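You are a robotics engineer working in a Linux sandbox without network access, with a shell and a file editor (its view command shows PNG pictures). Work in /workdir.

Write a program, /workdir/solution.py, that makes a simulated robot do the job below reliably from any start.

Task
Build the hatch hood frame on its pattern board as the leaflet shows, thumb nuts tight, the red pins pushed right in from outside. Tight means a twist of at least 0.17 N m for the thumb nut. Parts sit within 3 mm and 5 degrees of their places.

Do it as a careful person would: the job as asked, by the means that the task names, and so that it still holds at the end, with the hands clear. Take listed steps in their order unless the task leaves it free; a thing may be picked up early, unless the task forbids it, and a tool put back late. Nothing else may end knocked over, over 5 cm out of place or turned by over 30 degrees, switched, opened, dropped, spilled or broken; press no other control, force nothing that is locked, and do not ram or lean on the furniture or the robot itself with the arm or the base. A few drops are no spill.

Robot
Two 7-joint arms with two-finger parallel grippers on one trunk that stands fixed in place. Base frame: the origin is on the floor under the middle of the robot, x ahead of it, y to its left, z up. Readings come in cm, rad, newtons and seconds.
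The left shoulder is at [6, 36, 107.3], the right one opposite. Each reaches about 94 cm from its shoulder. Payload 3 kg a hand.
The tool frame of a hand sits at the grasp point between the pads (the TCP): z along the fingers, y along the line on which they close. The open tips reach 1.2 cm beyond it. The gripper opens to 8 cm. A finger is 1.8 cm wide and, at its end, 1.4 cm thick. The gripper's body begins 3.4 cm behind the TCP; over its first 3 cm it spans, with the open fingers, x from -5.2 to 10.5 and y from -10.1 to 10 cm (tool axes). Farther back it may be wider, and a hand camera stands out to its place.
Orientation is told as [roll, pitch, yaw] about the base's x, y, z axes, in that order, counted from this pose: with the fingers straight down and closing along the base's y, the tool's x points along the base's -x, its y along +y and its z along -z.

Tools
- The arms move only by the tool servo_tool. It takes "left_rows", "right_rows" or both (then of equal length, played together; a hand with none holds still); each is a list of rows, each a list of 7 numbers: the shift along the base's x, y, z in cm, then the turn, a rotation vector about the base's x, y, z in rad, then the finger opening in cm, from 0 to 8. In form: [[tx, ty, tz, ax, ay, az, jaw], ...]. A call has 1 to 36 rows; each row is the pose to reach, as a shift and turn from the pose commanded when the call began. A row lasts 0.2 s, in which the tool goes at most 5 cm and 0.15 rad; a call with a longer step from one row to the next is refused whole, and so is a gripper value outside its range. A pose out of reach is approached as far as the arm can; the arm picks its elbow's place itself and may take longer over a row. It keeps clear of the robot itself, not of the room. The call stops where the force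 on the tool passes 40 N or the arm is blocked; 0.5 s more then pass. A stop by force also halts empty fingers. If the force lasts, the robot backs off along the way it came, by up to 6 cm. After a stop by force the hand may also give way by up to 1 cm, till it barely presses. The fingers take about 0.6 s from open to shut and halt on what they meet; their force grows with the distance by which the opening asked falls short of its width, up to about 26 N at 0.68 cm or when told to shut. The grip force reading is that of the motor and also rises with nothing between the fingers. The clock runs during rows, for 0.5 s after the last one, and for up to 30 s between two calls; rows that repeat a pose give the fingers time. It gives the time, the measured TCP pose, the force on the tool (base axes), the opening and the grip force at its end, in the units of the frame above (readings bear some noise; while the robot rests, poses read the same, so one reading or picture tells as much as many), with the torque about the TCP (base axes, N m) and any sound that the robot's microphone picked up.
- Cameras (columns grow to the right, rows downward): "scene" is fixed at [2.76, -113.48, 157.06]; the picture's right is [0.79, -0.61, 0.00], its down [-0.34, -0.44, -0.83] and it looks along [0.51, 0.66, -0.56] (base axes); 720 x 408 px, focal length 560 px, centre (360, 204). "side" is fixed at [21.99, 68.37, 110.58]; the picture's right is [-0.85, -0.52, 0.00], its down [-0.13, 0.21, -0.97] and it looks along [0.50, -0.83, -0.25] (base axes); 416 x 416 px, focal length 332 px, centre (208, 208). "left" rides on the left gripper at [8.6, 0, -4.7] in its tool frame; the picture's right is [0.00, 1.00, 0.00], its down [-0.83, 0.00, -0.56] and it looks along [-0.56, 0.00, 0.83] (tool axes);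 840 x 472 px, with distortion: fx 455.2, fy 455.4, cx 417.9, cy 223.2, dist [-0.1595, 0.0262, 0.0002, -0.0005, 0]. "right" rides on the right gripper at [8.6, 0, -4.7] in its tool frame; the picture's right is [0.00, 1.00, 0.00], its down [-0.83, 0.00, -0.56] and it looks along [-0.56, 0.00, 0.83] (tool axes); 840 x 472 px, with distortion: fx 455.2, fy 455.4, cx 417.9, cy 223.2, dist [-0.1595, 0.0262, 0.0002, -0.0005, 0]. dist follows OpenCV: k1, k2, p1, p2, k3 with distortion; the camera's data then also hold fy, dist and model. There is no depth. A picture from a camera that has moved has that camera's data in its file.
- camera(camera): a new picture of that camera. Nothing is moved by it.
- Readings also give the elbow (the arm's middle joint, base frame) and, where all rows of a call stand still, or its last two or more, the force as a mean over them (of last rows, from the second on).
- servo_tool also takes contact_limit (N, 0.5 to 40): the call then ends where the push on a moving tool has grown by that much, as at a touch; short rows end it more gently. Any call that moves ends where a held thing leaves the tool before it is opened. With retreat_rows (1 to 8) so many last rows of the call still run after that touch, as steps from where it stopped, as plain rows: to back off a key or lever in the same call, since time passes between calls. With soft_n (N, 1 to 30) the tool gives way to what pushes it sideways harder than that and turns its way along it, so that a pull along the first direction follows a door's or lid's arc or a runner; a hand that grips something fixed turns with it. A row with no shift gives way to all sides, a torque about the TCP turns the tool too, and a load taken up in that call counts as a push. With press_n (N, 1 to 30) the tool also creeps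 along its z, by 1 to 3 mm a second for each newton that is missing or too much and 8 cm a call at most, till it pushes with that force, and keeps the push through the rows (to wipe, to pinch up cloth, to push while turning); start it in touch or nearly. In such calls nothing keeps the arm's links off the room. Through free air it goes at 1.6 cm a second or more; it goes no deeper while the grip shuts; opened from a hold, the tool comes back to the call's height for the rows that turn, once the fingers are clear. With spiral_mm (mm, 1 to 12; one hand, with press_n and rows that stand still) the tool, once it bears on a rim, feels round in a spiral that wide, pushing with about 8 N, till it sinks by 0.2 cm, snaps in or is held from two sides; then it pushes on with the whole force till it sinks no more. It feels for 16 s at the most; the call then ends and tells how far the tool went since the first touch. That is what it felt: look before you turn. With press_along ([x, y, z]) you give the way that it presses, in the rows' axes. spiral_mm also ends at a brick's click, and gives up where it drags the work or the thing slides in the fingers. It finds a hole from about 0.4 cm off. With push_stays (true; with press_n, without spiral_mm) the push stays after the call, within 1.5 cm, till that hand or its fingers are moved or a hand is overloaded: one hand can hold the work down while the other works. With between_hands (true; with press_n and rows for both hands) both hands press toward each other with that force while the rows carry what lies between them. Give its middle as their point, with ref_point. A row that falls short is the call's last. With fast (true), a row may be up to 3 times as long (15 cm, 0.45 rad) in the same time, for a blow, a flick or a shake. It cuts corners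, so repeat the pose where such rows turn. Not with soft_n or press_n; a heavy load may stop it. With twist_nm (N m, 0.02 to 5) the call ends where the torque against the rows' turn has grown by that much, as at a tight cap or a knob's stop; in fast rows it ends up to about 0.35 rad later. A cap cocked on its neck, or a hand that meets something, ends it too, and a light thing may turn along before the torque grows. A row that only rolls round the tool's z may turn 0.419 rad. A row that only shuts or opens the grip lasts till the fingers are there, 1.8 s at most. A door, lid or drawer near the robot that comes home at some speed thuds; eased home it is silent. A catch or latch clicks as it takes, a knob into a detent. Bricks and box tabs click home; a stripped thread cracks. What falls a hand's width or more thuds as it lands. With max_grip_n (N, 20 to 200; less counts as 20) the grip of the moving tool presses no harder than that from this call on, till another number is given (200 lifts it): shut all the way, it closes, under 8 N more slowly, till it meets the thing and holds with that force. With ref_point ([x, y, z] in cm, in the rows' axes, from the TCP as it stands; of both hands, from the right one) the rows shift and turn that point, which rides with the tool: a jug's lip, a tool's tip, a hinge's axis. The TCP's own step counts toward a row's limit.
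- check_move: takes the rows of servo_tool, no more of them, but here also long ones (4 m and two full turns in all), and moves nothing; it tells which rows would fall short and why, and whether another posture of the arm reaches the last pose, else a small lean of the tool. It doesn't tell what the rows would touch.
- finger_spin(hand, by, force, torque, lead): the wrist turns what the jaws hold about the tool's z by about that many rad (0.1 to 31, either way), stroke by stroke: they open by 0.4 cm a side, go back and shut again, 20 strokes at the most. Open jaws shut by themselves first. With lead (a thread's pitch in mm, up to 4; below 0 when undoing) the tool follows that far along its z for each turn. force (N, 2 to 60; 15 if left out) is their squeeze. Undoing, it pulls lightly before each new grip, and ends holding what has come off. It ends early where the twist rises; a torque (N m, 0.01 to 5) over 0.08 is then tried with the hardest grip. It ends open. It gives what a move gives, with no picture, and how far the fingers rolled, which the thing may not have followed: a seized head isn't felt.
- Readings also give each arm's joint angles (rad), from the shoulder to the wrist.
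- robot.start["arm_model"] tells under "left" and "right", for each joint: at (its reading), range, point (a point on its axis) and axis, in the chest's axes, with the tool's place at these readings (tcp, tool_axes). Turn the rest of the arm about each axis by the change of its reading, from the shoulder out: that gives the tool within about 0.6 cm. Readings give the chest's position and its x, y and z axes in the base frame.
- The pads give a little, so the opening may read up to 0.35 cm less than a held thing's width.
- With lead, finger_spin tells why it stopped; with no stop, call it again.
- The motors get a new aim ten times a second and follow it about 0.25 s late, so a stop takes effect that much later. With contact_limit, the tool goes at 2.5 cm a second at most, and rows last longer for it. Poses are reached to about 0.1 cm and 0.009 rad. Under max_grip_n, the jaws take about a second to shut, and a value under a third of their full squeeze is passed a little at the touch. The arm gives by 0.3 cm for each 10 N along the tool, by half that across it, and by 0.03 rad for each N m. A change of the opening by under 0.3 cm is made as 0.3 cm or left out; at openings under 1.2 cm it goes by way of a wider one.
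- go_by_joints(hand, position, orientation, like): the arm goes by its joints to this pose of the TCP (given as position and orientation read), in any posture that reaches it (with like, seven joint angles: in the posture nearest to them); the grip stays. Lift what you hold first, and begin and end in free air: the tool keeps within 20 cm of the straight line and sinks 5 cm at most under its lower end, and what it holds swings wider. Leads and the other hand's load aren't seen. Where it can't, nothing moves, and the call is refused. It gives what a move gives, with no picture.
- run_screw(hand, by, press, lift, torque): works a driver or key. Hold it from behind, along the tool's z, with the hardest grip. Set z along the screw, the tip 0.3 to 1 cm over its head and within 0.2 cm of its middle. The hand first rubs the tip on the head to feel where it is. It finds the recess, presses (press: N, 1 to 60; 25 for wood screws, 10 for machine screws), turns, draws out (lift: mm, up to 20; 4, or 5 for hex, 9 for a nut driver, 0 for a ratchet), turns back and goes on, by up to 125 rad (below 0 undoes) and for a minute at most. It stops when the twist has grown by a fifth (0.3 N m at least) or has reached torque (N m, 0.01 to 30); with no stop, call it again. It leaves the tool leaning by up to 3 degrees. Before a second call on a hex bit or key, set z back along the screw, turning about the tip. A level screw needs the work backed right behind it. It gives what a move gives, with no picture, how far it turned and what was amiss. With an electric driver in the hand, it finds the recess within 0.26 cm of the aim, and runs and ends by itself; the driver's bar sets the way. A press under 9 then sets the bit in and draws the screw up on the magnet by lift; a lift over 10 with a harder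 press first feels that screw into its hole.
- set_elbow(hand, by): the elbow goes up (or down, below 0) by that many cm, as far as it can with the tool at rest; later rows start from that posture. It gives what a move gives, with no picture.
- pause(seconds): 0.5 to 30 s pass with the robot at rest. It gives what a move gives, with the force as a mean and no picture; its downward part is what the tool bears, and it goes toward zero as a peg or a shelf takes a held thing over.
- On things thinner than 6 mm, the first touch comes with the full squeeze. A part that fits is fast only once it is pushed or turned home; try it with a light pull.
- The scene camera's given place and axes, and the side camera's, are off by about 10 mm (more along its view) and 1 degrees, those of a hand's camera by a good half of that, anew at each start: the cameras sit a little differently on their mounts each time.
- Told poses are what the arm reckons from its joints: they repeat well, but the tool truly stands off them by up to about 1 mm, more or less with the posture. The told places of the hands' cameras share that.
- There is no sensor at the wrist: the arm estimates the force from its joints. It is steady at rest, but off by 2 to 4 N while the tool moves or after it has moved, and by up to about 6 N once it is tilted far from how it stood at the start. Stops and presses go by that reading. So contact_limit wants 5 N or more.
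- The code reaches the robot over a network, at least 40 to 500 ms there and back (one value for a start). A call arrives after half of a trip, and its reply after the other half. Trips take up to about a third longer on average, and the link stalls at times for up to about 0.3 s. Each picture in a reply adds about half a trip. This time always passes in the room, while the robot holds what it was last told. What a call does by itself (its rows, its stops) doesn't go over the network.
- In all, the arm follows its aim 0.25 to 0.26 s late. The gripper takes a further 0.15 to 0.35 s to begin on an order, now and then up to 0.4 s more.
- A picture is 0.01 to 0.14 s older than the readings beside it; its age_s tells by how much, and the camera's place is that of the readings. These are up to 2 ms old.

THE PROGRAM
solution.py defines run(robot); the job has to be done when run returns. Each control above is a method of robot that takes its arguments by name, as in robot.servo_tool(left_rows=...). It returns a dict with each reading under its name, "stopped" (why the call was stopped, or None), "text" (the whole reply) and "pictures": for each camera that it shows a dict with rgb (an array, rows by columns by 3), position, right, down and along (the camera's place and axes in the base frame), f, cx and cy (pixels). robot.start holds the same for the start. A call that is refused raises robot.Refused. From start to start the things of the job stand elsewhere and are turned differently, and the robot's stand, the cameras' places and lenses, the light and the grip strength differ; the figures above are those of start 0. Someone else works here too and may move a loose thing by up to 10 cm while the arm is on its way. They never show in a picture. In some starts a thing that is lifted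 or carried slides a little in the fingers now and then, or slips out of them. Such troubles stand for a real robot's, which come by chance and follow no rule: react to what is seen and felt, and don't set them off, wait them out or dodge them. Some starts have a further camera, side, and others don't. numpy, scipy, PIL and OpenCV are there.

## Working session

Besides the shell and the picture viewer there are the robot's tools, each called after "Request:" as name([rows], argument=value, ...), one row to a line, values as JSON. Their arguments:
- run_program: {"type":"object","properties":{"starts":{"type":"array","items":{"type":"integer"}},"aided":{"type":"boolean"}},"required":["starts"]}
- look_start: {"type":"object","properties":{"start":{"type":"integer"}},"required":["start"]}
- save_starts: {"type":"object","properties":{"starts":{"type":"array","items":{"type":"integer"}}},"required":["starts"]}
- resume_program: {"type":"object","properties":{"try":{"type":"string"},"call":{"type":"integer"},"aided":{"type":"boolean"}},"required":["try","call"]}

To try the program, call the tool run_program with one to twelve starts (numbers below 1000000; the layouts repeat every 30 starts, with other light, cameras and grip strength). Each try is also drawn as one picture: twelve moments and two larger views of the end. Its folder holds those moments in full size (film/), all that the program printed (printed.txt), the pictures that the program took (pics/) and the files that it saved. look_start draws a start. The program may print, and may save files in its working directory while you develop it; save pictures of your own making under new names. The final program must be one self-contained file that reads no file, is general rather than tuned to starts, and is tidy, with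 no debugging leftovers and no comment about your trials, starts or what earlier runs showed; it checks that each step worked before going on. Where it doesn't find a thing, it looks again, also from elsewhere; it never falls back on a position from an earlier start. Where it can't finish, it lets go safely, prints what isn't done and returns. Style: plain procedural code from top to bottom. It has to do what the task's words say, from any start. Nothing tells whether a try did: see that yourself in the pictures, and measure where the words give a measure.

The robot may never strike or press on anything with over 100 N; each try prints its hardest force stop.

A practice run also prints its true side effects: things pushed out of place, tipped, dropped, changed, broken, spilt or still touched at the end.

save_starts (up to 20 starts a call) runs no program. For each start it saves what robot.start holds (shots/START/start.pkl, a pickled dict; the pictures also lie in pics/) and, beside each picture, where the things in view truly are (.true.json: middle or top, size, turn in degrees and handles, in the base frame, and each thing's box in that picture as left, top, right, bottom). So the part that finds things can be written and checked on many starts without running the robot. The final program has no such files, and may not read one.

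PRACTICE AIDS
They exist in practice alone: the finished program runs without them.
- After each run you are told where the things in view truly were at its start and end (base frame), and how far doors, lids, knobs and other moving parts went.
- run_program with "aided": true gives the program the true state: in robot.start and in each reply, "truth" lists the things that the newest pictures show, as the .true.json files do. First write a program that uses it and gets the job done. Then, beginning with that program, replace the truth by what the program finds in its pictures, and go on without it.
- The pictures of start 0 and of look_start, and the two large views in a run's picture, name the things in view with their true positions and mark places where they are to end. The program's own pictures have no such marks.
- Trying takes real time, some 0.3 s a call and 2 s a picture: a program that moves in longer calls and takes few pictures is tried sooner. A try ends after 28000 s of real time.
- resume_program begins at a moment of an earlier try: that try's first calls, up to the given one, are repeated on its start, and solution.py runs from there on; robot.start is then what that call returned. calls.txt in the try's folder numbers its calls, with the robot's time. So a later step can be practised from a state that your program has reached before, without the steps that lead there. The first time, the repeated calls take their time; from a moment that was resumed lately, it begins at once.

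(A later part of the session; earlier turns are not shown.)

```bash
cd /workdir; cat src/6_planning.py
```

```text
# ---------------------------------------------------------------- choosing grips
# A grip holds the hand's pose in the part's frame, the width between the fingers, a cost, and its
# use: to "fit" the part under the hand's own camera, to fit it "watched" by the other hand's
# camera, only to "shift" it to a better place, only to "drag" it there, or to "right" it after a fall.

def grip(point, width, use, yaw, pitch, roll=0.0, cost=0.0, tips=True, play=1.2):
    """With tips, the point gives the height of the lower corner of the finger tips."""
    pose = flat(*point, yaw) @ rigid(turn=roll * X) @ rigid(turn=pitch * Y) @ FINGERS_DOWN
    if tips:
        pose = shifted(pose, (1.2 * np.cos(pitch) + 0.9 * abs(np.sin(pitch))) * Z - 0.6 * pose[:3, 2] * (1, 1, 0))
    cost += 2 * (pitch ** 2 + roll ** 2) + 1.5 * (use == "watched") + 1.5 * max(0.0, 1.2 - play)
    return {"pose": pose, "width": width, "opening": width + play, "use": use, "cost": cost}


def grips_for(kind):
    pitches, found = np.arange(-6, 7) / 10, []
    for yaw, toward_camera in ((0.0, -1), (pi, 1)):
        if kind == "pad":
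            found += [grip((toward_camera * x, 0, 0.2), 3.6, "fit" if 0 <= x <= 2.5 and pitch > -0.45 else "shift", yaw, pitch, cost=0.2 * abs(x), play=play)
                      for x in (0, 2.5, -3, 5, -5) for pitch in pitches[::2] for play in (1.2, 0.6)]
            found += [grip((s * 8.3, 0, PAD_THICKNESS + 0.1), 0.5, "drag", yaw + askew, pitch, cost=1.0)
                      for s in SIGNS for askew in np.arange(2, 9) * pi / 10 for pitch in (-0.55, -0.42, -0.3, 0, 0.3)]
        if kind == "batten":
            found += [grip((toward_camera * x, 0, 0.2), 2.0, "fit" if 4 <= x <= 6 and pitch > -0.35 else "shift", yaw, pitch, cost=0.2 * abs(x - 4.5), play=play)
                      for x in (4.5, 6, 0, -4.5, 9, -9) for pitch in pitches[::2] for play in (1.2, 0.6)]
            found += [grip((s * 11.8, 0, 0.2), 2.0 + 1.5 * abs(askew), "drag", yaw + askew, pitch, cost=1.0 + abs(askew))
                      for s in SIGNS for askew in (0, 0.4, -0.4) for pitch in (-0.5, 0, 0.4, 0.7)]
        if kind == "mount":
            found += [grip((FORK_OFFSET, 0, 0.9), 2 * FORK_HALF_WIDTH, "fit" if yaw == 0 and pitch > -0.45 else "watched", yaw, pitch)
                      for pitch in np.arange(-5, 10) / 10]
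            found += [grip((FORK_OFFSET, 0, 1.3), 2.72, "shift", yaw + pi / 2, pitch, cost=0.5) for pitch in np.arange(-5, 10) / 10]
            found += [grip((x, 0, z), width, "drag", yaw + askew, pitch, cost=1.0 + abs(askew)) for pitch in (0.45, 0.6, 0.75, 0.9)
                      for x, z, width, askew in [(-0.3, 0.06, 2.8 + abs(a), a) for a in (0, 0.35, -0.35)] + [(FORK_OFFSET, 1.3, 3.1, a) for a in (0.4, 0.8, 1.2, -0.4, -0.8, -1.2)]]
            found += [grip((FORK_OFFSET + s * 1.9, 0, 0.8), 2.72, "drag", yaw + pi / 2, pitch, cost=2.0, play=5.0) for s in SIGNS for pitch in (0.6, 0.7, 0.8)]
        if kind == "pin":
            found += [grip((-1.75, 0, 0.12 - PIN_RADIUS), 2 * PIN_RADIUS, "fit" if yaw and pitch > 0 else "shift", yaw, pitch)
                      for pitch in np.arange(-3, 8) / 10]
            found += [grip((-0.09, 0, 0.12 - PIN_RADIUS), 4.93, "shift", yaw + pi / 2, pitch, cost=1.5, play=0.8) for pitch in pitches[2::2]]
        if kind == "bow":
            found += [grip((0, y, BOW_HEIGHT), 2.18, "watched", yaw + pi / 2, pitch, roll, 0.2 * abs(y), tips=False)
                      for y in (0, 2.75, -2.75) for pitch in (0, 0.15, -0.15, 0.3) for roll in np.arange(-5, 6) / 10
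                      if y or abs(roll) < 0.25]
    if kind == "nut":
        found = [grip((0, 0, 1.9), 2.35, "fit", yaw, pitch, cost=8 * abs(pitch), tips=False)
                 for yaw in np.arange(16) * pi / 8 for pitch in (0, 0.25, -0.25, 0.35, -0.35)]
    return found


# Where a part can be pinched from any side: the point, the line on which the fingers close, and the width.
PINCHES = {"pad": [((x, 0, 0.6), (0, np.cos(a), np.sin(a)), 3.6 * np.cos(a) + PAD_THICKNESS * abs(np.sin(a)))
                   for x in (0, 4, -4, 10.5, -10.5) for a in (0, 0.3, -0.3, 0.55, -0.55, pi / 2)],
           "batten": [((x, 0, 0.5), line, width) for x in (0, 4, -4, 8, -8) for line, width in ((Y, 2.0), (Z, 1.05))],
           "mount": [((FORK_OFFSET, 0, 2.2), X, 2.72), ((FORK_OFFSET, 0, 2.0), Y, 2 * FORK_HALF_WIDTH),
                     *[((x, 0, 0.25), Y, 2.8) for x in (-0.4, 2.5, FORK_OFFSET)]],
           "nut": [((0, 0, 1.4), line, 2.35) for line in (X, Y, X + Y, X - Y)],
           "pin": [((-1.75, 0, 0), Y, 2 * PIN_RADIUS)],
           "bow": [((0, y, BOW_HEIGHT), np.cos(a) * X + np.sin(a) * Z, 2.18) for y in (2.75, -2.75) for a in np.arange(0, pi, 0.15)]}


def righting_grips(kind):
    poses = [(frame(point, s * np.array(line)) @ rigid(turn=pi / 2 * X) @ rigid(turn=angle * Y), width)
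             for point, line, width in PINCHES[kind] for s in SIGNS for angle in np.arange(0, 2 * pi, 0.1)]
    return [{"pose": backed_off(pose, back), "width": width, "opening": width + 1.2, "use": "right",
             "cost": 2 * back + 0.1 * norm(pose[:3, 3] - MIDDLES[kind])}
            for pose, width in poses for back in (0, 0.5, 0.9) if kind != "bow" or abs(pose[1, 2]) < 0.4 and back < 0.9]


GRIPS = {kind: grips_for(kind) for kind in PINCHES}
failures = []  # the hands and their poses where the present step has gone wrong


def backed_off(pose, by=4.5):
    return pose @ rigid(-by * Z)


def strain(hand, pose, opening, points, way):
    """What it costs to have the open hand at this pose and to shift it by way; infinite if that can't be done or keeps failing."""
    alike = sum(hand == other and distance(pose, there) < 3 and norm(turn_between(pose, there)) < 0.25 for other, there in failures)
    if alike > 2 or not all(reachable(hand, one) for one in (pose, shifted(pose, way), backed_off(pose))):
        return np.inf
    least = np.inf
    for other in (pose, shifted(pose, way), backed_off(pose)):
        least = min(least, room(hand, other, opening, points))
        if least < 0:
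            return np.inf
    _, wrist, span, _, bend = posture(hand, pose)
    awkward = 0.01 * span + 0.12 * max(0.0, span - 68) ** 2 + max(0.0, 0.3 - bend) + wrist[2, 1] ** 2 / 2 + 0.3 * crampedness(hand, pose)
    return max(0.0, 0.8 - least) + awkward + 0.4 * alike ** 2


def usable_grips(kind, place, pairs, surroundings):
    """The cost of each of these pairs of hand and grip number that is possible with the part at this place."""
    points = np.vstack([surroundings, transform(place["pose"], CLOUDS[kind])])
    grips = GRIPS[kind]
    costs = {(hand, k): grips[k]["cost"] / 2 + strain(hand, place["pose"] @ grips[k]["pose"], grips[k]["opening"], points, place["way"])
             for hand, k in pairs}
    return {pair: cost for pair, cost in costs.items() if cost < np.inf}


def first_usable(kind, place, pairs, surroundings):
    """As usable_grips, but goes through the pairs only until some are possible."""
    for k in range(0, min(len(pairs), 60), 10):
        costs = usable_grips(kind, place, pairs[k:k + 10], surroundings)
        if costs:
            return costs
    return {}


def lies_free(kind, pose, points, margin):
    """Whether a part at this pose keeps the margin from all that stands higher than its bottom."""
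    solids = solids_of(kind, pose)
    return gap(solids, points[points[:, 2] > lowest(solids) + 0.25], margin + 0.1) > margin


def plan(part, goals, uses, stops=()):
    """The possible moves of a part: to one of the goals, or with stops to one from which a goal can be reached.

    A goal or stop holds a pose and the way from there to where the part is free. A move holds
    the cost, the part, the hand, the grip and the goal or stop. Uses tells which grips may fit the part.
    """
    kind, grips, points = part["kind"], GRIPS[part["kind"]], clouds(part)
    pairs = list(itertools.product(HANDS, range(len(grips))))
    fitting = [pair for pair in pairs if grips[pair[1]]["use"] in uses]
    if not stops:
        taking = usable_grips(kind, part, fitting, points)
        return [(taking[hand, k] + cost, part, hand, grips[k], goal)
                for goal in goals for (hand, k), cost in usable_grips(kind, goal, taking, points).items()]
    ending, moves = {}, []
    for goal in goals:
        for pair, cost in usable_grips(kind, goal, fitting, points).items():
            ending[pair] = min(cost, ending.get(pair, np.inf))
    taking = usable_grips(kind, part, pairs, points) if ending else {}
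    lifting = sorted((pair for pair in pairs if grips[pair[1]]["use"] != "drag"), key=lambda pair: grips[pair[1]]["cost"])
    for stop in stops if taking else ():
        if lies_free(kind, stop["pose"], points, 0.8):
            slides = (abs(stop["pose"][2, 3] - part["pose"][2, 3]) < 0.5 and norm(turn_between(part["pose"], stop["pose"])) < 0.5
                      and all(lies_free(kind, between_poses(part["pose"], stop["pose"], t), points, 0.3) for t in (0.3, 0.5, 0.7)))
            movers = [pair for pair in sorted(taking, key=taking.get) if slides or grips[pair[1]]["use"] != "drag"]
            arriving = first_usable(kind, stop, movers, points)
            leaving = first_usable(kind, stop, sorted(ending, key=ending.get) if arriving else [], points)
            if arriving and not leaving and not any(pair in taking for pair in lifting):
                leaving = first_usable(kind, stop, lifting, points)
            onward = min([cost + ending.get(pair, 20) for pair, cost in leaving.items()], default=np.inf)
            moves += [(2 + taking[hand, k] + cost + onward, part, hand, grips[k], stop)
                      for (hand, k), cost in arriving.items() if leaving]
    return moves


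def releases(part, grip):
    """Tilts that are nearer to upright than the part's, each with its cost and with how far the part falls when let go so."""
    kind, up, line = part["kind"], part["pose"][2, :3], grip["pose"][:3, 1]
    ups = [Z] + [transform(rigid(turn=angle * axis), up) for axis in (unit(cross(up, Z)), line, -line)
                 for angle in np.arange(0.6, 2.0, 0.1) if kind != "bow"]
    for new_up in ups:
        tilt = rigid(turn=unit(cross(new_up, Z)) * np.arccos(min(new_up[2], 1)))
        if tilt_of(tilt) < np.clip(tilt_of(part["pose"]) - 0.6, 0.01, 1.7) and (tilt @ grip["pose"])[2, 2] < -0.35:
            solids = robot_solids("right", tilt @ grip["pose"], grip["opening"])
            fall = max(0.0, lowest(solids_of(kind, tilt)) - min(lowest(solids[:6]) - 0.1, lowest(solids[6:-4]) - 0.45))
            if fall <= {"bow": 0, "pad": 4.5}.get(kind, 2.5):
                yield 4 * tilt_of(tilt) + 2 * fall, tilt, fall


def pinches(part):
    """The ways to take hold of a fallen part: cost, hand and grip, the cheapest first."""
    points = np.vstack([clouds(part), transform(part["pose"], CLOUDS[part["kind"]])])
    found = [(grip["cost"] + strain(hand, part["pose"] @ grip["pose"], grip["opening"], points, part["way"]), hand, grip)
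             for grip in righting_grips(part["kind"]) for hand in HANDS]
    return sorted((option for option in found if option[0] < np.inf), key=lambda option: option[0])


def plan_righting(part):
    """Moves that set a fallen part down upright, or as nearly so as the hand can."""
    kind, points, moves = part["kind"], clouds(part), []
    options = [(taking + cost, hand, grip, tilt, fall) for taking, hand, grip in pinches(part) for cost, tilt, fall in releases(part, grip)]
    places = [stop["pose"] for stop in resting_places(part) if lies_free(kind, stop["pose"], points, 1.2)]
    for cost, hand, grip, tilt, fall in sorted(options, key=lambda option: option[0])[:150]:
        for place in places if len(moves) < 60 else ():
            pose = place @ rigid(MIDDLES[kind]) @ tilt @ rigid(-MIDDLES[kind])
            pose = shifted(pose, (lowest(solids_of(kind, place)) + fall - lowest(solids_of(kind, pose))) * Z)
            there = strain(hand, pose @ grip["pose"], grip["opening"], points, 2 * Z) + 0.02 * distance(pose, part["pose"])
            moves += [(cost + there, part, hand, grip, {"pose": pose, "way": 2 * Z})] * bool(there < np.inf)
    return moves


def props(bow):
    """Places where a bow can lean with its top on what is built, so that a finger gets under it."""
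    points, side = clouds(bow), -np.sign(bow["pose"][2, 0])
    frame_points = np.vstack([transform(thing["pose"], CLOUDS[thing["kind"]]) for thing in things if thing["built"]])
    for x, y, yaw in itertools.product(np.arange(-22, 3, 3), np.arange(-31, 32, 3), np.arange(16) * pi / 8):
        standing = bench["board"] @ flat(x, y, -BOARD_THICKNESS, yaw)
        if stands_on_both_feet(standing) and gap([rod_solid(*transform(standing, [(side * 14, s * 4, 3.5) for s in SIGNS]), 1)], frame_points) < 0.1:
            leaning = [standing @ rigid(np.sin(tilt) * Z, side * tilt * Y) for tilt in np.arange(1.1, 1.45, 0.02)]
            free = list(itertools.takewhile(lambda pose: lies_free("bow", pose, points, 0.1), leaning))
            bar = transform(inv(free[-1]), frame_points) - BOW_HEIGHT * Z if free else np.zeros((0, 3))
            bearing = bar[np.hypot(bar[:, 0], bar[:, 2]) < 1.55, 1]
            if len(bearing) and bearing.min() < 3 and bearing.max() > -3:
                yield {"pose": free[-1], "way": 3 * Z}


def plan_propping(part):
    """Moves that lean a bow that lies flat on what is built, from where it can be taken to stand upright."""
    points, takes, moves = clouds(part), pinches(part)[:30], []
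    pairs = list(itertools.product(HANDS, range(len(GRIPS["bow"]))))
    for stop in props(part) if takes else ():
        arriving = [(cost + strain(hand, stop["pose"] @ grip["pose"], grip["opening"], points, stop["way"]), hand, grip) for cost, hand, grip in takes]
        onward = min(usable_grips("bow", stop, pairs, points).values(), default=10) if min(option[0] for option in arriving) < np.inf else 0
        moves += [(cost + onward, part, hand, grip, stop) for cost, hand, grip in arriving if cost < np.inf]
    return moves


def plan_clearing(part):
    """Moves that take a loose neighbour of a part well away from it. The nearest neighbour costs least."""
    points, moves = transform(part["pose"], CLOUDS[part["kind"]]), []
    for other in things:
        kind = other["kind"]
        wanted, apart = 5 if kind in ("mount", "bow") else 3, gap(solids_of(kind, other["pose"]), points, 5)
        if other is not part and is_loose(other) and apart < wanted:
            others = clouds(other)
            stops = [stop for stop in resting_places(other)
                     if lies_free(kind, stop["pose"], others, 1.5) and lies_free(kind, stop["pose"], points, wanted + 0.5)]
            moves += [(cost + 3 * apart, *rest) for cost, *rest in plan(other, stops, ["fit", "watched", "shift"])]
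    return moves


MATING_SPOTS = {"bow": [(x, s * STUD_Y, z) for s in SIGNS for x in (-1, 1) for z in (0, 1.5, -2, -3.5)],
                "mount": [(x, y, z) for x in (-1, 1, 3) for y in (-1, 1) for z in (PLATE_THICKNESS, -2)]}


def can_watch(part, hand, grip, pose):
    """Whether the other hand has a near viewpoint while this one holds the part at the pose."""
    holder, kind = within_reach(hand, pose @ grip["pose"]), part["kind"]
    points = np.vstack([clouds(part), transform(pose, CLOUDS[kind]), round_arm(hand, holder, grip["width"], True)])
    blockers = solids_near(pose, part) + robot_solids(hand, holder, grip["width"])
    return bool(viewpoints(OTHER[hand], transform(pose, MATING_SPOTS[kind]), (16, 22, 28, 33), points, blockers))


def has_way(part, hand, grip, goal):
    """Whether the hand can get to the part, and on from there to the goal, with a bow in sight of the other hand."""
    start, load = part["pose"] @ grip["pose"], solids_of(part["kind"], inv(grip["pose"]))
    above = shifted(goal["pose"], goal["way"] + 1.5 * Z)
    if part["kind"] == "bow" and "final" in goal and not can_watch(part, hand, grip, above):
        return False
    if route(hand, parking_pose(hand), backed_off(start), grip["opening"], clouds(), fussy=False) is None:
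        return False
    start, end = shifted(start, part["way"]), within_reach(hand, above @ grip["pose"])
    return grip["use"] == "drag" or route(hand, start, end, grip["width"], clouds(part), load, fussy=False) is not None


def resting_places(part):
    """Places where a part can be put down to be taken anew: near where it lies, on the board and beside it."""
    kind, board = part["kind"], bench["board"]
    on_board, yaws = [(-2, y) for y in (0, 4)], np.arange(8) * pi / 4
    beside = [(-18.5, y) for y in (-18, -6, 4, 14, 23)] + [(-6, -26), (-14, -40)]
    if kind in ("pad", "batten"):
        beside, yaws = [(x, y) for x in (-4, 0, 4) for y in (22, -24, -30)], [0, pi]
    if kind == "bow":
        on_board, beside = [(0, 0)], beside + [(x, y) for x in (-8, -2) for y in (21, 25, 29, -21)]
    centred = rigid({"mount": -2.7 * X, "pin": PIN_RADIUS * Z}.get(kind, 0 * X))
    poses = [board @ flat(*spot, z, yaw) @ centred for spots, z in ((on_board, 0), (beside, -BOARD_THICKNESS))
             for spot in spots for yaw in yaws]
    if tilt_of(part["pose"]) < 0.01 and lowest(solids_of(kind, part["pose"])) < bench["top"] + 0.5:
        nearby = [shifted(part["pose"], (x, y, 0)) for x in (-9, -5, 0) for y in (-7.5, -5, -2.5, 0, 3, 6) if x or y]
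        poses += [pose for pose in nearby if on_bench(transform(pose, CLOUDS[kind]))]
    if kind == "bow":
        poses = [pose for pose in poses if stands_on_both_feet(pose)]
    return [{"pose": pose, "way": 2 * Z} for pose in poses]


def stands_on_both_feet(bow):
    feet = transform(bow, [(1.5 * sx, sy * (STUD_Y + 1), 0) for sx, sy in CORNERS])
    return on_bench(feet) and all(abs(floor_under(foot) - foot[2]) < 0.2 for foot in feet)


def on_bench(points):
    """Whether the points lie within the part of the bench's top that the kit has been seen to cover."""
    return (points[:, :2] > bench["covered"][0]).all() and (points[:, :2] < bench["covered"][1]).all()
```

```bash
cd /workdir; cat src/7_survey.py
```

```text
# ---------------------------------------------------------------- finding things

KIT = {"weight": 1, "pad": 2, "batten": 3, "mount": 4, "pin": 4, "nut": 4}
LEAST_QUALITY = {"board": 0.35, "rack": 0.3, "weight": 0.2, "bow": 0.25, "pad": 0.22, "batten": 0.35, "mount": 0.3, "pin": 0.25, "nut": 0.18}
GOOD_QUALITY = {"bow": 0.36, "pad": 0.5, "batten": 0.55, "mount": 0.42, "pin": 0.36, "nut": 0.36}
LIFTS = {"pad": 3.3, "bow": 3.3, "nut": 1.1}


def add_thing(kind, pose, built=False):
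    """A thing also holds the way by which it is lifted, and the poses that are tried first when it has to be found again."""
    things.append({"kind": kind, "pose": pose, "built": built, "way": LIFTS.get(kind, 2.3) * Z, "hints": []})


def nearer_hand(point):
    return min(HANDS, key=lambda hand: norm(point - SHOULDERS[hand]))


def find_board():
    """Looks over the bench from high up. Returns the board's rough pose and the view that shows it."""
    for y in (-14, -32, 4):
        move("right", viewpoint((75, y, 75), 38, 0, 0.3 * Y), step=3.5)
        view = look("right")
        _, pose = max(((score, pose) for height in (72, 73.5, 75, 76.5, 78) for pose, score in
                       search(SHAPES["board"], [view], ((60, 95), (y - 26, y + 26)), height, np.arange(-0.3, 0.31, 0.02), 1, 3)),
                      key=lambda entry: entry[0])
        pose, quality, _ = fit_pose(SHAPES["board"], [view], pose, [0.5, 0.5, 0.8, 0.015, 0.015, 0.02])
        if quality > LEAST_QUALITY["board"]:
            return flat(*pose[:3, 3], yaw_of(pose)), view
    raise Trouble("the pattern board was not found")


def set_bench(board):
    """Starts the list of things with the board and the leaflet that leans behind it."""
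    bench.update(board=board, top=board[2, 3] - BOARD_THICKNESS)
    things.clear()
    add_thing("board", board, built=True)
    add_thing("leaflet", board @ flat(14.2, 0, -0.9))


def bench_area(middle=None, size=None):
    """The part of the bench that is searched: all of it, or a square about a point."""
    x, y, _ = bench["board"][:3, 3]
    whole = np.array([(x - 27, x + 31), (y - 54, y + 48)])
    if middle is None:
        return whole
    return np.clip(np.add.outer(middle[:2], (-size, size)), whole[:, :1], whole[:, 1:])


def measure_bench(views):
    """Starts the list of things anew, with the board and the rack as these views have them."""
    board, quality = calibrate(views, bench["board"])
    note("calibrate", quality, p6(board), rig["bias"]["right"])
    if quality < LEAST_QUALITY["board"]:
        raise Trouble("the board could not be measured")
    set_bench(board)
    quality, rack = candidates("rack", views, 3)[0]
    note("rack", quality, p6(rack))
    if quality < LEAST_QUALITY["rack"]:
        raise Trouble("the rack with the bows was not found")
    add_thing("rack", rack)
    for s in SIGNS:
        add_thing("bow", rack @ flat(0, s * 3.6, 0.8, pi / 2))


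def overlaps(kind, pose):
    """Whether a part at this pose would be inside a known thing."""
    return any(gap(solids_of(kind, pose), transform(thing["pose"], CLOUDS[thing["kind"]])) < -0.25
               or thing["kind"] == kind and distance(thing["pose"], pose) < 1 for thing in things)


def add_loose_parts(views):
    for kind, number in KIT.items():
        for quality, pose in candidates(kind, views, 3 * number + 2):
            known = sum(thing["kind"] == kind for thing in things)
            if known < number and quality > LEAST_QUALITY[kind] and not overlaps(kind, pose):
                add_thing(kind, pose)
    bench["covered"] = clouds()[:, :2].min(0), clouds()[:, :2].max(0)
    return [kind for kind, number in KIT.items() if kind != "weight" and sum(thing["kind"] == kind for thing in things) < number]


def views_over(hand, spots):
    """Views of these places on the bench, which are given from the middle of the board."""
    return [view for x, y in spots if (view := observe(hand, transform(bench["board"], (x, y, -1)), (25, 31, 37, 42)))]


def survey():
    """Finds the board, the true places of both cameras, and all parts."""
    high = max(108.0, *(tool(hand)[2, 3] for hand in HANDS))
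    for hand in HANDS:
        look(hand)
        move(hand, shifted(tool(hand), (high - tool(hand)[2, 3]) * Z))
    move("left", hand_pose((66, 12, high)), hand_pose((60, 58, high)), step=3.5)
    board, view = find_board()
    set_bench(board)
    add_thing("unseen", board)
    views = [view]
    for hand, side in zip(HANDS, (-1, 1)):
        for spot in ((-5, 4 * side, 0), (-6, 2 * side, 0), (-4, 6 * side, 0), (-7, 0, 0), (-6, 5 * side, 0)):
            own = [view for view in views if view["hand"] == hand]
            views += filter(None, [observe(hand, transform(board, spot), (20, 26), own, 0.3)])
        if hand == "right":
            park(hand)
    views += views_over("left", [(-6, 38), (2, 38)])
    measure_bench(views)
    views += views_over("left", [(6, 22), (-2, 22), (-16, 26), (-17, 8)])
    park("left")
    views += views_over("right", [(-16, -8), (-16, -24), (-15, -40), (4, -40), (14, -34), (4, -25)])
    measure_bench(views)
    if add_loose_parts(views):
        views += look_over_bench()
        missing = add_loose_parts(views)
        if missing:
            raise Trouble(f"not all parts were found: {', '.join(missing)}")


def look_over_bench():
    """Views of all the bench, each from the hand on that side."""
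    views = []
    for hand, ys in zip(HANDS, ((-42, -28, -12), (4, 20, 32))):
        park(OTHER[hand])
        views += views_over(hand, [(x, y) for y in ys for x in (-18, -4, 10)])
    return views


def views_round(spots, reaches, earlier, part):
    """Two new views of the spots from different sides, by the nearer hand if it can take them."""
    views, nearer = [], nearer_hand(np.mean(spots, 0))
    for hand in (nearer, OTHER[nearer]):
        if not views:
            park(OTHER[hand])
            for _ in range(2):
                views += filter(None, [observe(hand, spots, reaches, earlier + views, 0.6, part)])
    return views


def check_neighbours(part, views):
    """Finds the loose parts round a part anew if they are not where they were, as it may have pushed them."""
    points = transform(part["pose"], CLOUDS[part["kind"]])
    for other in things:
        kind, pose = other["kind"], other["pose"]
        if other is not part and is_loose(other) and gap(solids_of(kind, pose), points, 6) < 6:
            best = [without_known(view, other) for view in nearest_views(views, rigid(middle_of(kind, pose)), 4)]
            _, quality, seen = refined(other, best, pose)
            if quality < GOOD_QUALITY[kind]:
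                quality, seen = likeliest_pose(other, views, bench_area(middle_of(kind, pose), RADII[kind] + 7), tilted=False)
            note("neighbour", kind, quality, p6(pose), p6(seen if quality else np.eye(4)))
            if quality > GOOD_QUALITY[kind]:
                other["pose"] = tidied(kind, seen)


def find_again(part):
    """Looks for a part that is not where it was thought to be: first near there, and then ever farther off.

    What is found has to bear a closer look. Returns the hand that took that look.
    """
    kind, radius, last, views = part["kind"], RADII[part["kind"]], part["pose"], []
    spot = middle_of(kind, last) * (1, 1, 0) + (bench["top"] + 3.5) * Z
    for size, demand in ((12, 1.0), (22, 0.9), (99, 0.8)):
        square = [spot + 0.4 * (size + radius) * np.array([sx, sy, 0]) for sx, sy in CORNERS]
        views += views_round(square, (25, 31, 37, 42), views, part) if size < 99 else look_over_bench()
        quality, pose = likeliest_pose(part, views, bench_area(spot, size + radius))
        if quality > 0.7 * LEAST_QUALITY[kind]:
            part["pose"] = pose
            spots = transform(pose, CLOUDS[kind][np.linspace(0, len(CLOUDS[kind]) - 1, 12).astype(int)])
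            close = views_round(spots, 15 + radius + np.array([0, 5, 10, 16]), [], part)
            views += close
            quality, pose = likeliest_pose(part, views, bench_area(middle_of(kind, pose), radius + 3))
            note("found", kind, quality, p6(pose if quality else np.eye(4)))
            if close and quality > demand * GOOD_QUALITY[kind]:
                part["pose"] = tidied(kind, pose)
                check_neighbours(part, views)
                return close[-1]["hand"]
            part["pose"] = last
    raise Trouble(f"a {kind} was lost")
```

```bash
cd /workdir; cat src/8_handling.py
```

```text
# ---------------------------------------------------------------- taking and fitting parts

def anchor(view, about, left_out=None):
    """Corrects the place of a view's camera by where it sees the board and what is built on it, and notes by how much."""
    expected, built = rigid(rig["bias"][view["hand"]]), [thing for thing in things if thing["built"] and thing is not left_out]
    body = join(*[placed(thing["pose"], SHAPES[thing["kind"]]) for thing in built])
    body["edges"] = body["edges"][norm(body["edges"][:, :3] - about, axis=1) < 19]
    blockers = grown(solids_near(rigid(about), *built), 0.4)
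    seen, quality, count = fit_pose(body, [view], expected, [0.1, 0.1, 0.1, 0.004, 0.004, 0.004], blockers, rigid(about))
    note("anchor", view["hand"], quality, count, transform(seen, about) - about, turn_between(np.eye(4), seen))
    seen = seen if quality > 0.25 else expected
    view.update(eye=inv(seen) @ view["eye"], drift=transform(seen, about) - about)
    return view


def measure(part, views, axes, spread, wide_spread):
    """Refines the pose of a part, if the views show it there. A pose farther off has to fit clearly better."""
    kind, blockers = part["kind"], solids_near(part["pose"], part)
    near, far = (fit_pose(SHAPES[kind], views, part["pose"], s, blockers, axes) for s in (spread, wide_spread))
    pose, quality, count = far if far[1] > near[1] + (0.06 if far[2] > 0.5 * near[2] else 0.3) and far[2] > 30 else near
    note("measure", kind, quality, count, p6(inv(part["pose"]) @ pose), "near %.2f far %.2f" % (near[1], far[1]), "colour %.2f" % colour_share(kind, views, pose, blockers))
    if quality < LEAST_QUALITY[kind] or count < 20:
        return False
    part["pose"] = pose
    return True


def sees_resting(part, hand, grip):
    """Measures a loose part from the hand that is about to take it, or has just let it go."""
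    kind, pose = part["kind"], part["pose"]
    spread = resting_spread(kind) if tilt_of(pose) < 0.01 else np.array([0.2, 0.2, 0.1, *[0.1 / RADII[kind]] * 3])
    seen = measure(part, [look(hand)], level_axes(pose, (pose @ grip["pose"])[:3, 3]), spread, spread * (4, 4, 1, 1, 1, 4))
    part["pose"] = rested(kind, part["pose"])
    return seen


def misfit(part, pose):
    """The shift and turn that take a part to the pose, without the turn about its own axis that a round part is free to have."""
    shift, free = pose[:3, 3] - part["pose"][:3, 3], {"nut": 2, "pin": 0}.get(part["kind"])
    return shift, turn_between(part["pose"], pose) if free is None else cross(part["pose"][:3, free], pose[:3, free])


def sits_at(part, pose, slack=1.0):
    shift, turn = misfit(part, pose)
    return np.abs(shift).max() < 0.25 * slack and norm(turn) < 0.07 * slack


def holding(hand, grip):
    width = float(reading(hand, "finger_gap"))
    return width > 0.3 if grip["use"] == "drag" else -0.45 < width - grip["width"] < 0.3


def let_go(hand, grip):
    """Opens the fingers and draws them back."""
    part, rig["held"][hand] = rig["held"][hand], None
    if part:
        part["pose"] = tool(hand) @ part["in_hand"]
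    set_fingers(hand, grip["opening"])
    move(hand, backed_off(tool(hand)), step=1.5)


def feel_toward(hand, target, force, step=0.5):
    """Moves until the hand meets something that pushes back, and eases off. Returns how far it stayed short of the target."""
    start, length, reached = tool(hand), max(distance(tool(hand), target), 0.01), 0.0
    while True:
        stopped = move(hand, target, step=step, contact_limit=force)
        before, reached = reached, (read_pose(hand) - start)[:3, 3] @ unit((target - start)[:3, 3])
        there = between_poses(start, target, reached / length)
        rig["pose"][hand] = there if stopped else target
        note("feel", bool(stopped), length - reached, reading(hand, "wrist_force"))
        if not stopped or reached < before + 0.1:
            break
    if not stopped and length - reached > 0.2:
        move(hand, there)
    return length - reached


def take(part, hand, grip):
    """Grips a part where it is seen to be, and lifts it unless it is to be dragged."""
    kind, expected = part["kind"], part["pose"] @ grip["pose"]
    rig["opening"][hand] = grip["opening"]
    travel(hand, backed_off(expected))
    if not sees_resting(part, hand, grip):
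        raise Trouble(f"the {kind} is not where it was")
    target = part["pose"] @ grip["pose"]
    if distance(target, expected) > 0.5 and strain(hand, target, grip["opening"], obstacles(hand), part["way"]) == np.inf:
        raise Trouble(f"the {kind} has moved")
    move(hand, backed_off(target, 3.5))
    if feel_toward(hand, target, 12, 1.0) > 0.3:
        move(hand, backed_off(target))
        raise Trouble(f"something is in the way to the {kind}")
    set_fingers(hand, 0.0, max_grip_n=200)
    note("shut", reading(hand, "finger_gap"), reading(hand, "grasp_force"), reading(hand, "wrist_force"))
    if not holding(hand, grip):
        let_go(hand, grip)
        raise Trouble(f"the fingers missed the {kind}")
    way, rig["held"][hand] = part["way"], part
    part.update(in_hand=inv(grip["pose"]), grip=grip, taken_from=part["pose"], way=LIFTS.get(kind, 2.3) * Z)
    if grip["use"] != "drag" and (move(hand, shifted(target, way), step=1.0) or not holding(hand, grip)):
        raise Trouble(f"the {kind} did not come up")


def put_down(part, hand, grip, pose):
    """Drags or carries the held part to a resting place. If it has turned in the fingers, being set down may turn it back."""
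    kind, target = part["kind"], pose @ inv(part["in_hand"])
    if grip["use"] == "drag":
        feel_toward(hand, target, 15)
    else:
        if not reachable(hand, target) or room(hand, target, grip["opening"], clouds(part)) < -0.1:
            target = pose @ grip["pose"]
        sag = max(0.0, lowest(solids_of(kind, pose)) - lowest(solids_of(kind, target @ part["in_hand"])))
        travel(hand, shifted(target, part["way"] + sag * Z))
        tips = lowest(robot_solids(hand, target, grip["opening"])[:6]) - lowest(solids_of(kind, pose))
        feel_toward(hand, shifted(target, -np.clip(tips - 0.1, 0, 0.2) * Z), 8)
    let_go(hand, grip)


def empty(hand):
    """Puts back what a hand still holds after a mishap, or failing that lowers it till it touches and lets go."""
    part = rig["held"][hand]
    if part and holding(hand, part["grip"]) and part["grip"]["use"] != "drag":
        try:
            park(OTHER[hand])
            put_down(part, hand, part["grip"], part["taken_from"])
        except Trouble as trouble:
            print(f"The {part['kind']} can't be put back: {trouble}.")
    if rig["held"][hand]:
        if reading(hand, "finger_gap") > 0.3:
            height = lowest(solids_of(part["kind"], tool(hand) @ part["in_hand"])) - bench["top"]
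            feel_toward(hand, shifted(tool(hand), -height * Z), 8, 1.0)
        let_go(hand, part["grip"])


def sees_held(part, hand, grip, afresh):
    """Finds where the held part is against the assembly, by the hand's own camera, by that of the other hand, or by both."""
    kind, viewer = part["kind"], OTHER[hand] if grip["use"] == "watched" else hand
    catch_up(hand)
    part["pose"], views = tool(hand) @ part["in_hand"], []
    for _ in range(2 if afresh and viewer != hand else 0):
        spots = transform(part["pose"], MATING_SPOTS[kind])
        views += filter(None, [observe(viewer, spots, (16, 22, 28, 34, 40), views, -0.3, part)])
    views = views or [look(viewer)]
    if kind == "mount" and viewer != hand:
        views.append(look(hand))
    views = [anchor(view, part["pose"][:3, 3]) for view in views]
    size = 0.2 if afresh else 0.07
    spread = [size] * 3 + ([size / 12] * 3 if kind == "bow" else [0.02, 0.04, 0.02])
    wide_spread = [0.5, size, 0.5, spread[3], 0.12, spread[5]]
    seen = holding(hand, grip) and measure(part, views, inv(part["in_hand"]), spread, wide_spread)
    part["in_hand"] = inv(tool(hand)) @ part["pose"]
    return seen


def measure_held(part, hand, grip, afresh):
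    if not sees_held(part, hand, grip, afresh) and not sees_held(part, hand, grip, True):
        raise Trouble(f"the {part['kind']} has slipped")


def align(part, hand, grip, target, way):
    """Corrects and looks until the held part is at the target. Each correction ends along the way in, which takes up the arm's play."""
    extent = {"pad": STUD_X, "batten": 11, "bow": STUD_Y}.get(part["kind"], 3)
    for attempt in range(6):
        shift, turn = misfit(part, target)
        note("align", shift, turn)
        if norm(cross(shift, unit(way))) + extent * abs(turn @ unit(way)) < 0.05 + 0.01 * attempt and norm(turn) < 0.02 and norm(shift) < 0.15:
            return
        gain = 1.0 if attempt < 2 or norm(shift) > 0.2 else 0.6
        aim = shifted(turned(tool(hand), gain * turn, part["pose"][:3, 3]), gain * shift)
        if not reachable(hand, shifted(aim, -way), -0.4) or room(hand, shifted(aim, -way), grip["width"], clouds(part)) < -0.35:
            raise Trouble(f"the {part['kind']} can't be fitted as it is held")
        crowded = room(hand, shifted(aim, -way), grip["width"], obstacles(hand, part)) < -1.5
        if crowded:
            park(OTHER[hand])
        move(hand, shifted(aim, 0.4 * unit(way)), aim, step=0.6)
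        measure_held(part, hand, grip, crowded)


def lean_in(hand, bow, out):
    """Starts a bow in its forks with one foot first, and sweeps that foot outward till it leans on the wall of its fork.

    From there the other foot finds its fork even if the two stand a little too near together.
    """
    start, feet = tool(hand), bow["pose"][:3, 3]
    path = [(0.035, -0.25, 0.0), (0.0, 0.45, 0.92), (0.0, 0.05, 1.35)]
    for tilt, aside, down in path:
        if move(hand, shifted(turned(start, tilt * cross(Z, out), feet), aside * out - down * Z), step=0.08, contact_limit=10):
            break
        note("leaned", reading(hand, "position"), reading(hand, "wrist_force"), reading(hand, "ft_torque"))


def push_home(part, hand, goal, attempt):
    """Pushes the held part in, and feels round for the hole in later attempts. Returns how far it stayed short."""
    kind, inward = part["kind"], -unit(goal["way"])
    start, (shift, turn) = tool(hand), misfit(part, goal["pose"])
    bottom = shifted(turned(start, turn / 2, part["pose"][:3, 3]), shift + 0.15 * inward)
    if kind == "bow" and attempt:
        lean_in(hand, part, (-1) ** attempt * goal["pose"][:3, 1])
    left = feel_toward(hand, bottom, 10, 0.4) - 0.15
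    if 0.3 < left < (1.4 if kind == "bow" else 9 * attempt):
        play(hand, [tool(hand)] * 3, press_n=10, spiral_mm=3, press_along=inward.tolist())
        rig["pose"][hand] = read_pose(hand)
        left = (shift - (tool(hand) - start)[:3, 3]) @ inward
        note("spiral", left)
    if kind == "pin" and left < 1.5:
        left = feel_toward(hand, shifted(tool(hand), (left + 1.0) * inward), 30, 0.2) - 1.0
    note("pushed", left)
    return left


def fit_in(part, hand, grip, goal):
    """Takes the held part to its goal, puts it in and lets go."""
    kind, way = part["kind"], goal["way"]
    hover = shifted(goal["pose"], way)
    if "aside" in goal:
        travel(hand, within_reach(hand, shifted(hover, goal["aside"]) @ inv(part["in_hand"])))
        measure_held(part, hand, grip, True)
    travel(hand, within_reach(hand, shifted(hover, 1.5 * Z) @ inv(part["in_hand"])))
    measure_held(part, hand, grip, True)
    for attempt in range(4):
        align(part, hand, grip, hover, way)
        start = tool(hand)
        left = push_home(part, hand, goal, attempt)
        if not holding(hand, grip):
            raise Trouble(f"the {kind} has slipped")
        if left < 0.3 and (not sees_held(part, hand, grip, False) or sits_at(part, goal["pose"], 2 if kind in ("nut", "pin") else 1.2)):
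            note("seated", *misfit(part, goal["pose"]))
            let_go(hand, grip)
            return
        note("not seated", left, *misfit(part, goal["pose"]))
        move(hand, shifted(tool(hand), (start - tool(hand))[:3, 3] @ unit(way) * unit(way)), step=0.6)
        measure_held(part, hand, grip, True)
    raise Trouble(f"the {kind} did not go in")


# ---------------------------------------------------------------- thumb nuts

TIGHT, NUT_OPENING = 0.17, 3.1


def strokes(nut):
    """The longest clockwise sweep round the nut that a hand can make, leaning no more than it has to. Returns the hand and its poses."""
    points = clouds(nut)
    options = []
    for hand, pitch in itertools.product(HANDS, (0, 0.25, -0.25, 0.35, -0.35, 0.45, -0.45)):
        sweep = []
        for yaw in np.arange(2 * pi, -2 * pi, -0.13):
            pose = rigid(nut["pose"][:3, 3]) @ grip((0, 0, 2.35), 0, "fit", yaw, pitch, tips=False)["pose"]
            if reachable(hand, pose, 0.3) and abs(posture(hand, pose)[1][2, 1]) < 0.45 and room(hand, pose, NUT_OPENING, points) > 0.05:
                sweep = sweep[-23 if pitch else -36:] + [pose]
                options.append((len(sweep) * (1 if pitch else 2) - 8 * abs(pitch) - 0.05 * posture(hand, pose)[2], hand, sweep))
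            else:
                sweep = []
    _, hand, sweep = max(options, key=lambda option: option[0], default=(0, None, []))
    if len(sweep) < 6:
        raise Trouble("there is no room to turn the nut")
    return hand, sweep


def swing(hand, poses):
    """Turns the hand round a nut through the poses, and faster where it only has to roll."""
    upright = poses[0][2, 2] < -0.999
    if play(hand, poses[::3] + poses[-1:] * 2, fast=True) if upright else play(hand, poses):
        set_fingers(hand, NUT_OPENING)
        move(hand, backed_off(tool(hand)))
        raise Trouble("the hand was stopped while it turned the nut")


def stroke(hand, poses, probing):
    """Grips the nut, turns it and lets go. Returns the gaps and twists that were read near the end, or all along if probing."""
    gaps, twists = [set_fingers(hand, 0.0, max_grip_n=30)], []
    for phase in np.split(np.array(poses), np.arange(2 if probing else len(poses) - 4, len(poses), 2)):
        swing(hand, list(phase))
        gaps.append(float(reading(hand, "finger_gap")))
        twists.append(float(reading(hand, "ft_torque")[2]))
    note("stroke", gaps, twists, reading(hand, "wrist_force"), reading(hand, "grasp_force"))
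    set_fingers(hand, NUT_OPENING)
    return gaps, twists


def tighten(nut):
    """Turns a nut till the grip slips over its lobes, which takes about twice the twist asked for. Returns the hand.

    The twist is checked against what the arm felt while the nut ran free.
    """
    hand, sweep = strokes(nut)
    note("strokes", hand, len(sweep), *yaw_and_lean(hand, sweep[0]), *yaw_and_lean(hand, sweep[-1]))
    middle, slips, free, hardest = len(sweep) // 2, 0, [0.0], -np.inf
    park(OTHER[hand])
    rig["opening"][hand] = NUT_OPENING
    travel(hand, backed_off(sweep[middle]))
    drift = anchor(look(hand), nut["pose"][:3, 3])["drift"]
    sweep = [shifted(pose, drift) for pose in sweep]
    if feel_toward(hand, sweep[middle], 12, 1.0) > 0.3:
        move(hand, backed_off(sweep[middle]))
        raise Trouble("the fingers did not get round the nut")
    poses, probing = sweep[:middle + 1], False
    for _ in range(int(60 / (0.13 * len(sweep))) + 10):
        swing(hand, poses[::-1])
        poses = sweep[:12] if probing else sweep
        gaps, twists = stroke(hand, poses, probing)
        slips += any(later > earlier + 0.05 for earlier, later in itertools.combinations(gaps, 2))
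        probing = slips > 0 or np.ptp(gaps) > 0.08
        if slips:
            hardest = max(hardest, *twists)
        elif not probing:
            free += twists
        if slips >= 2 and hardest - np.median(free) >= TIGHT:
            move(hand, backed_off(tool(hand)))
            return hand
    move(hand, backed_off(tool(hand)))
    raise Trouble("the nut did not come tight")
```

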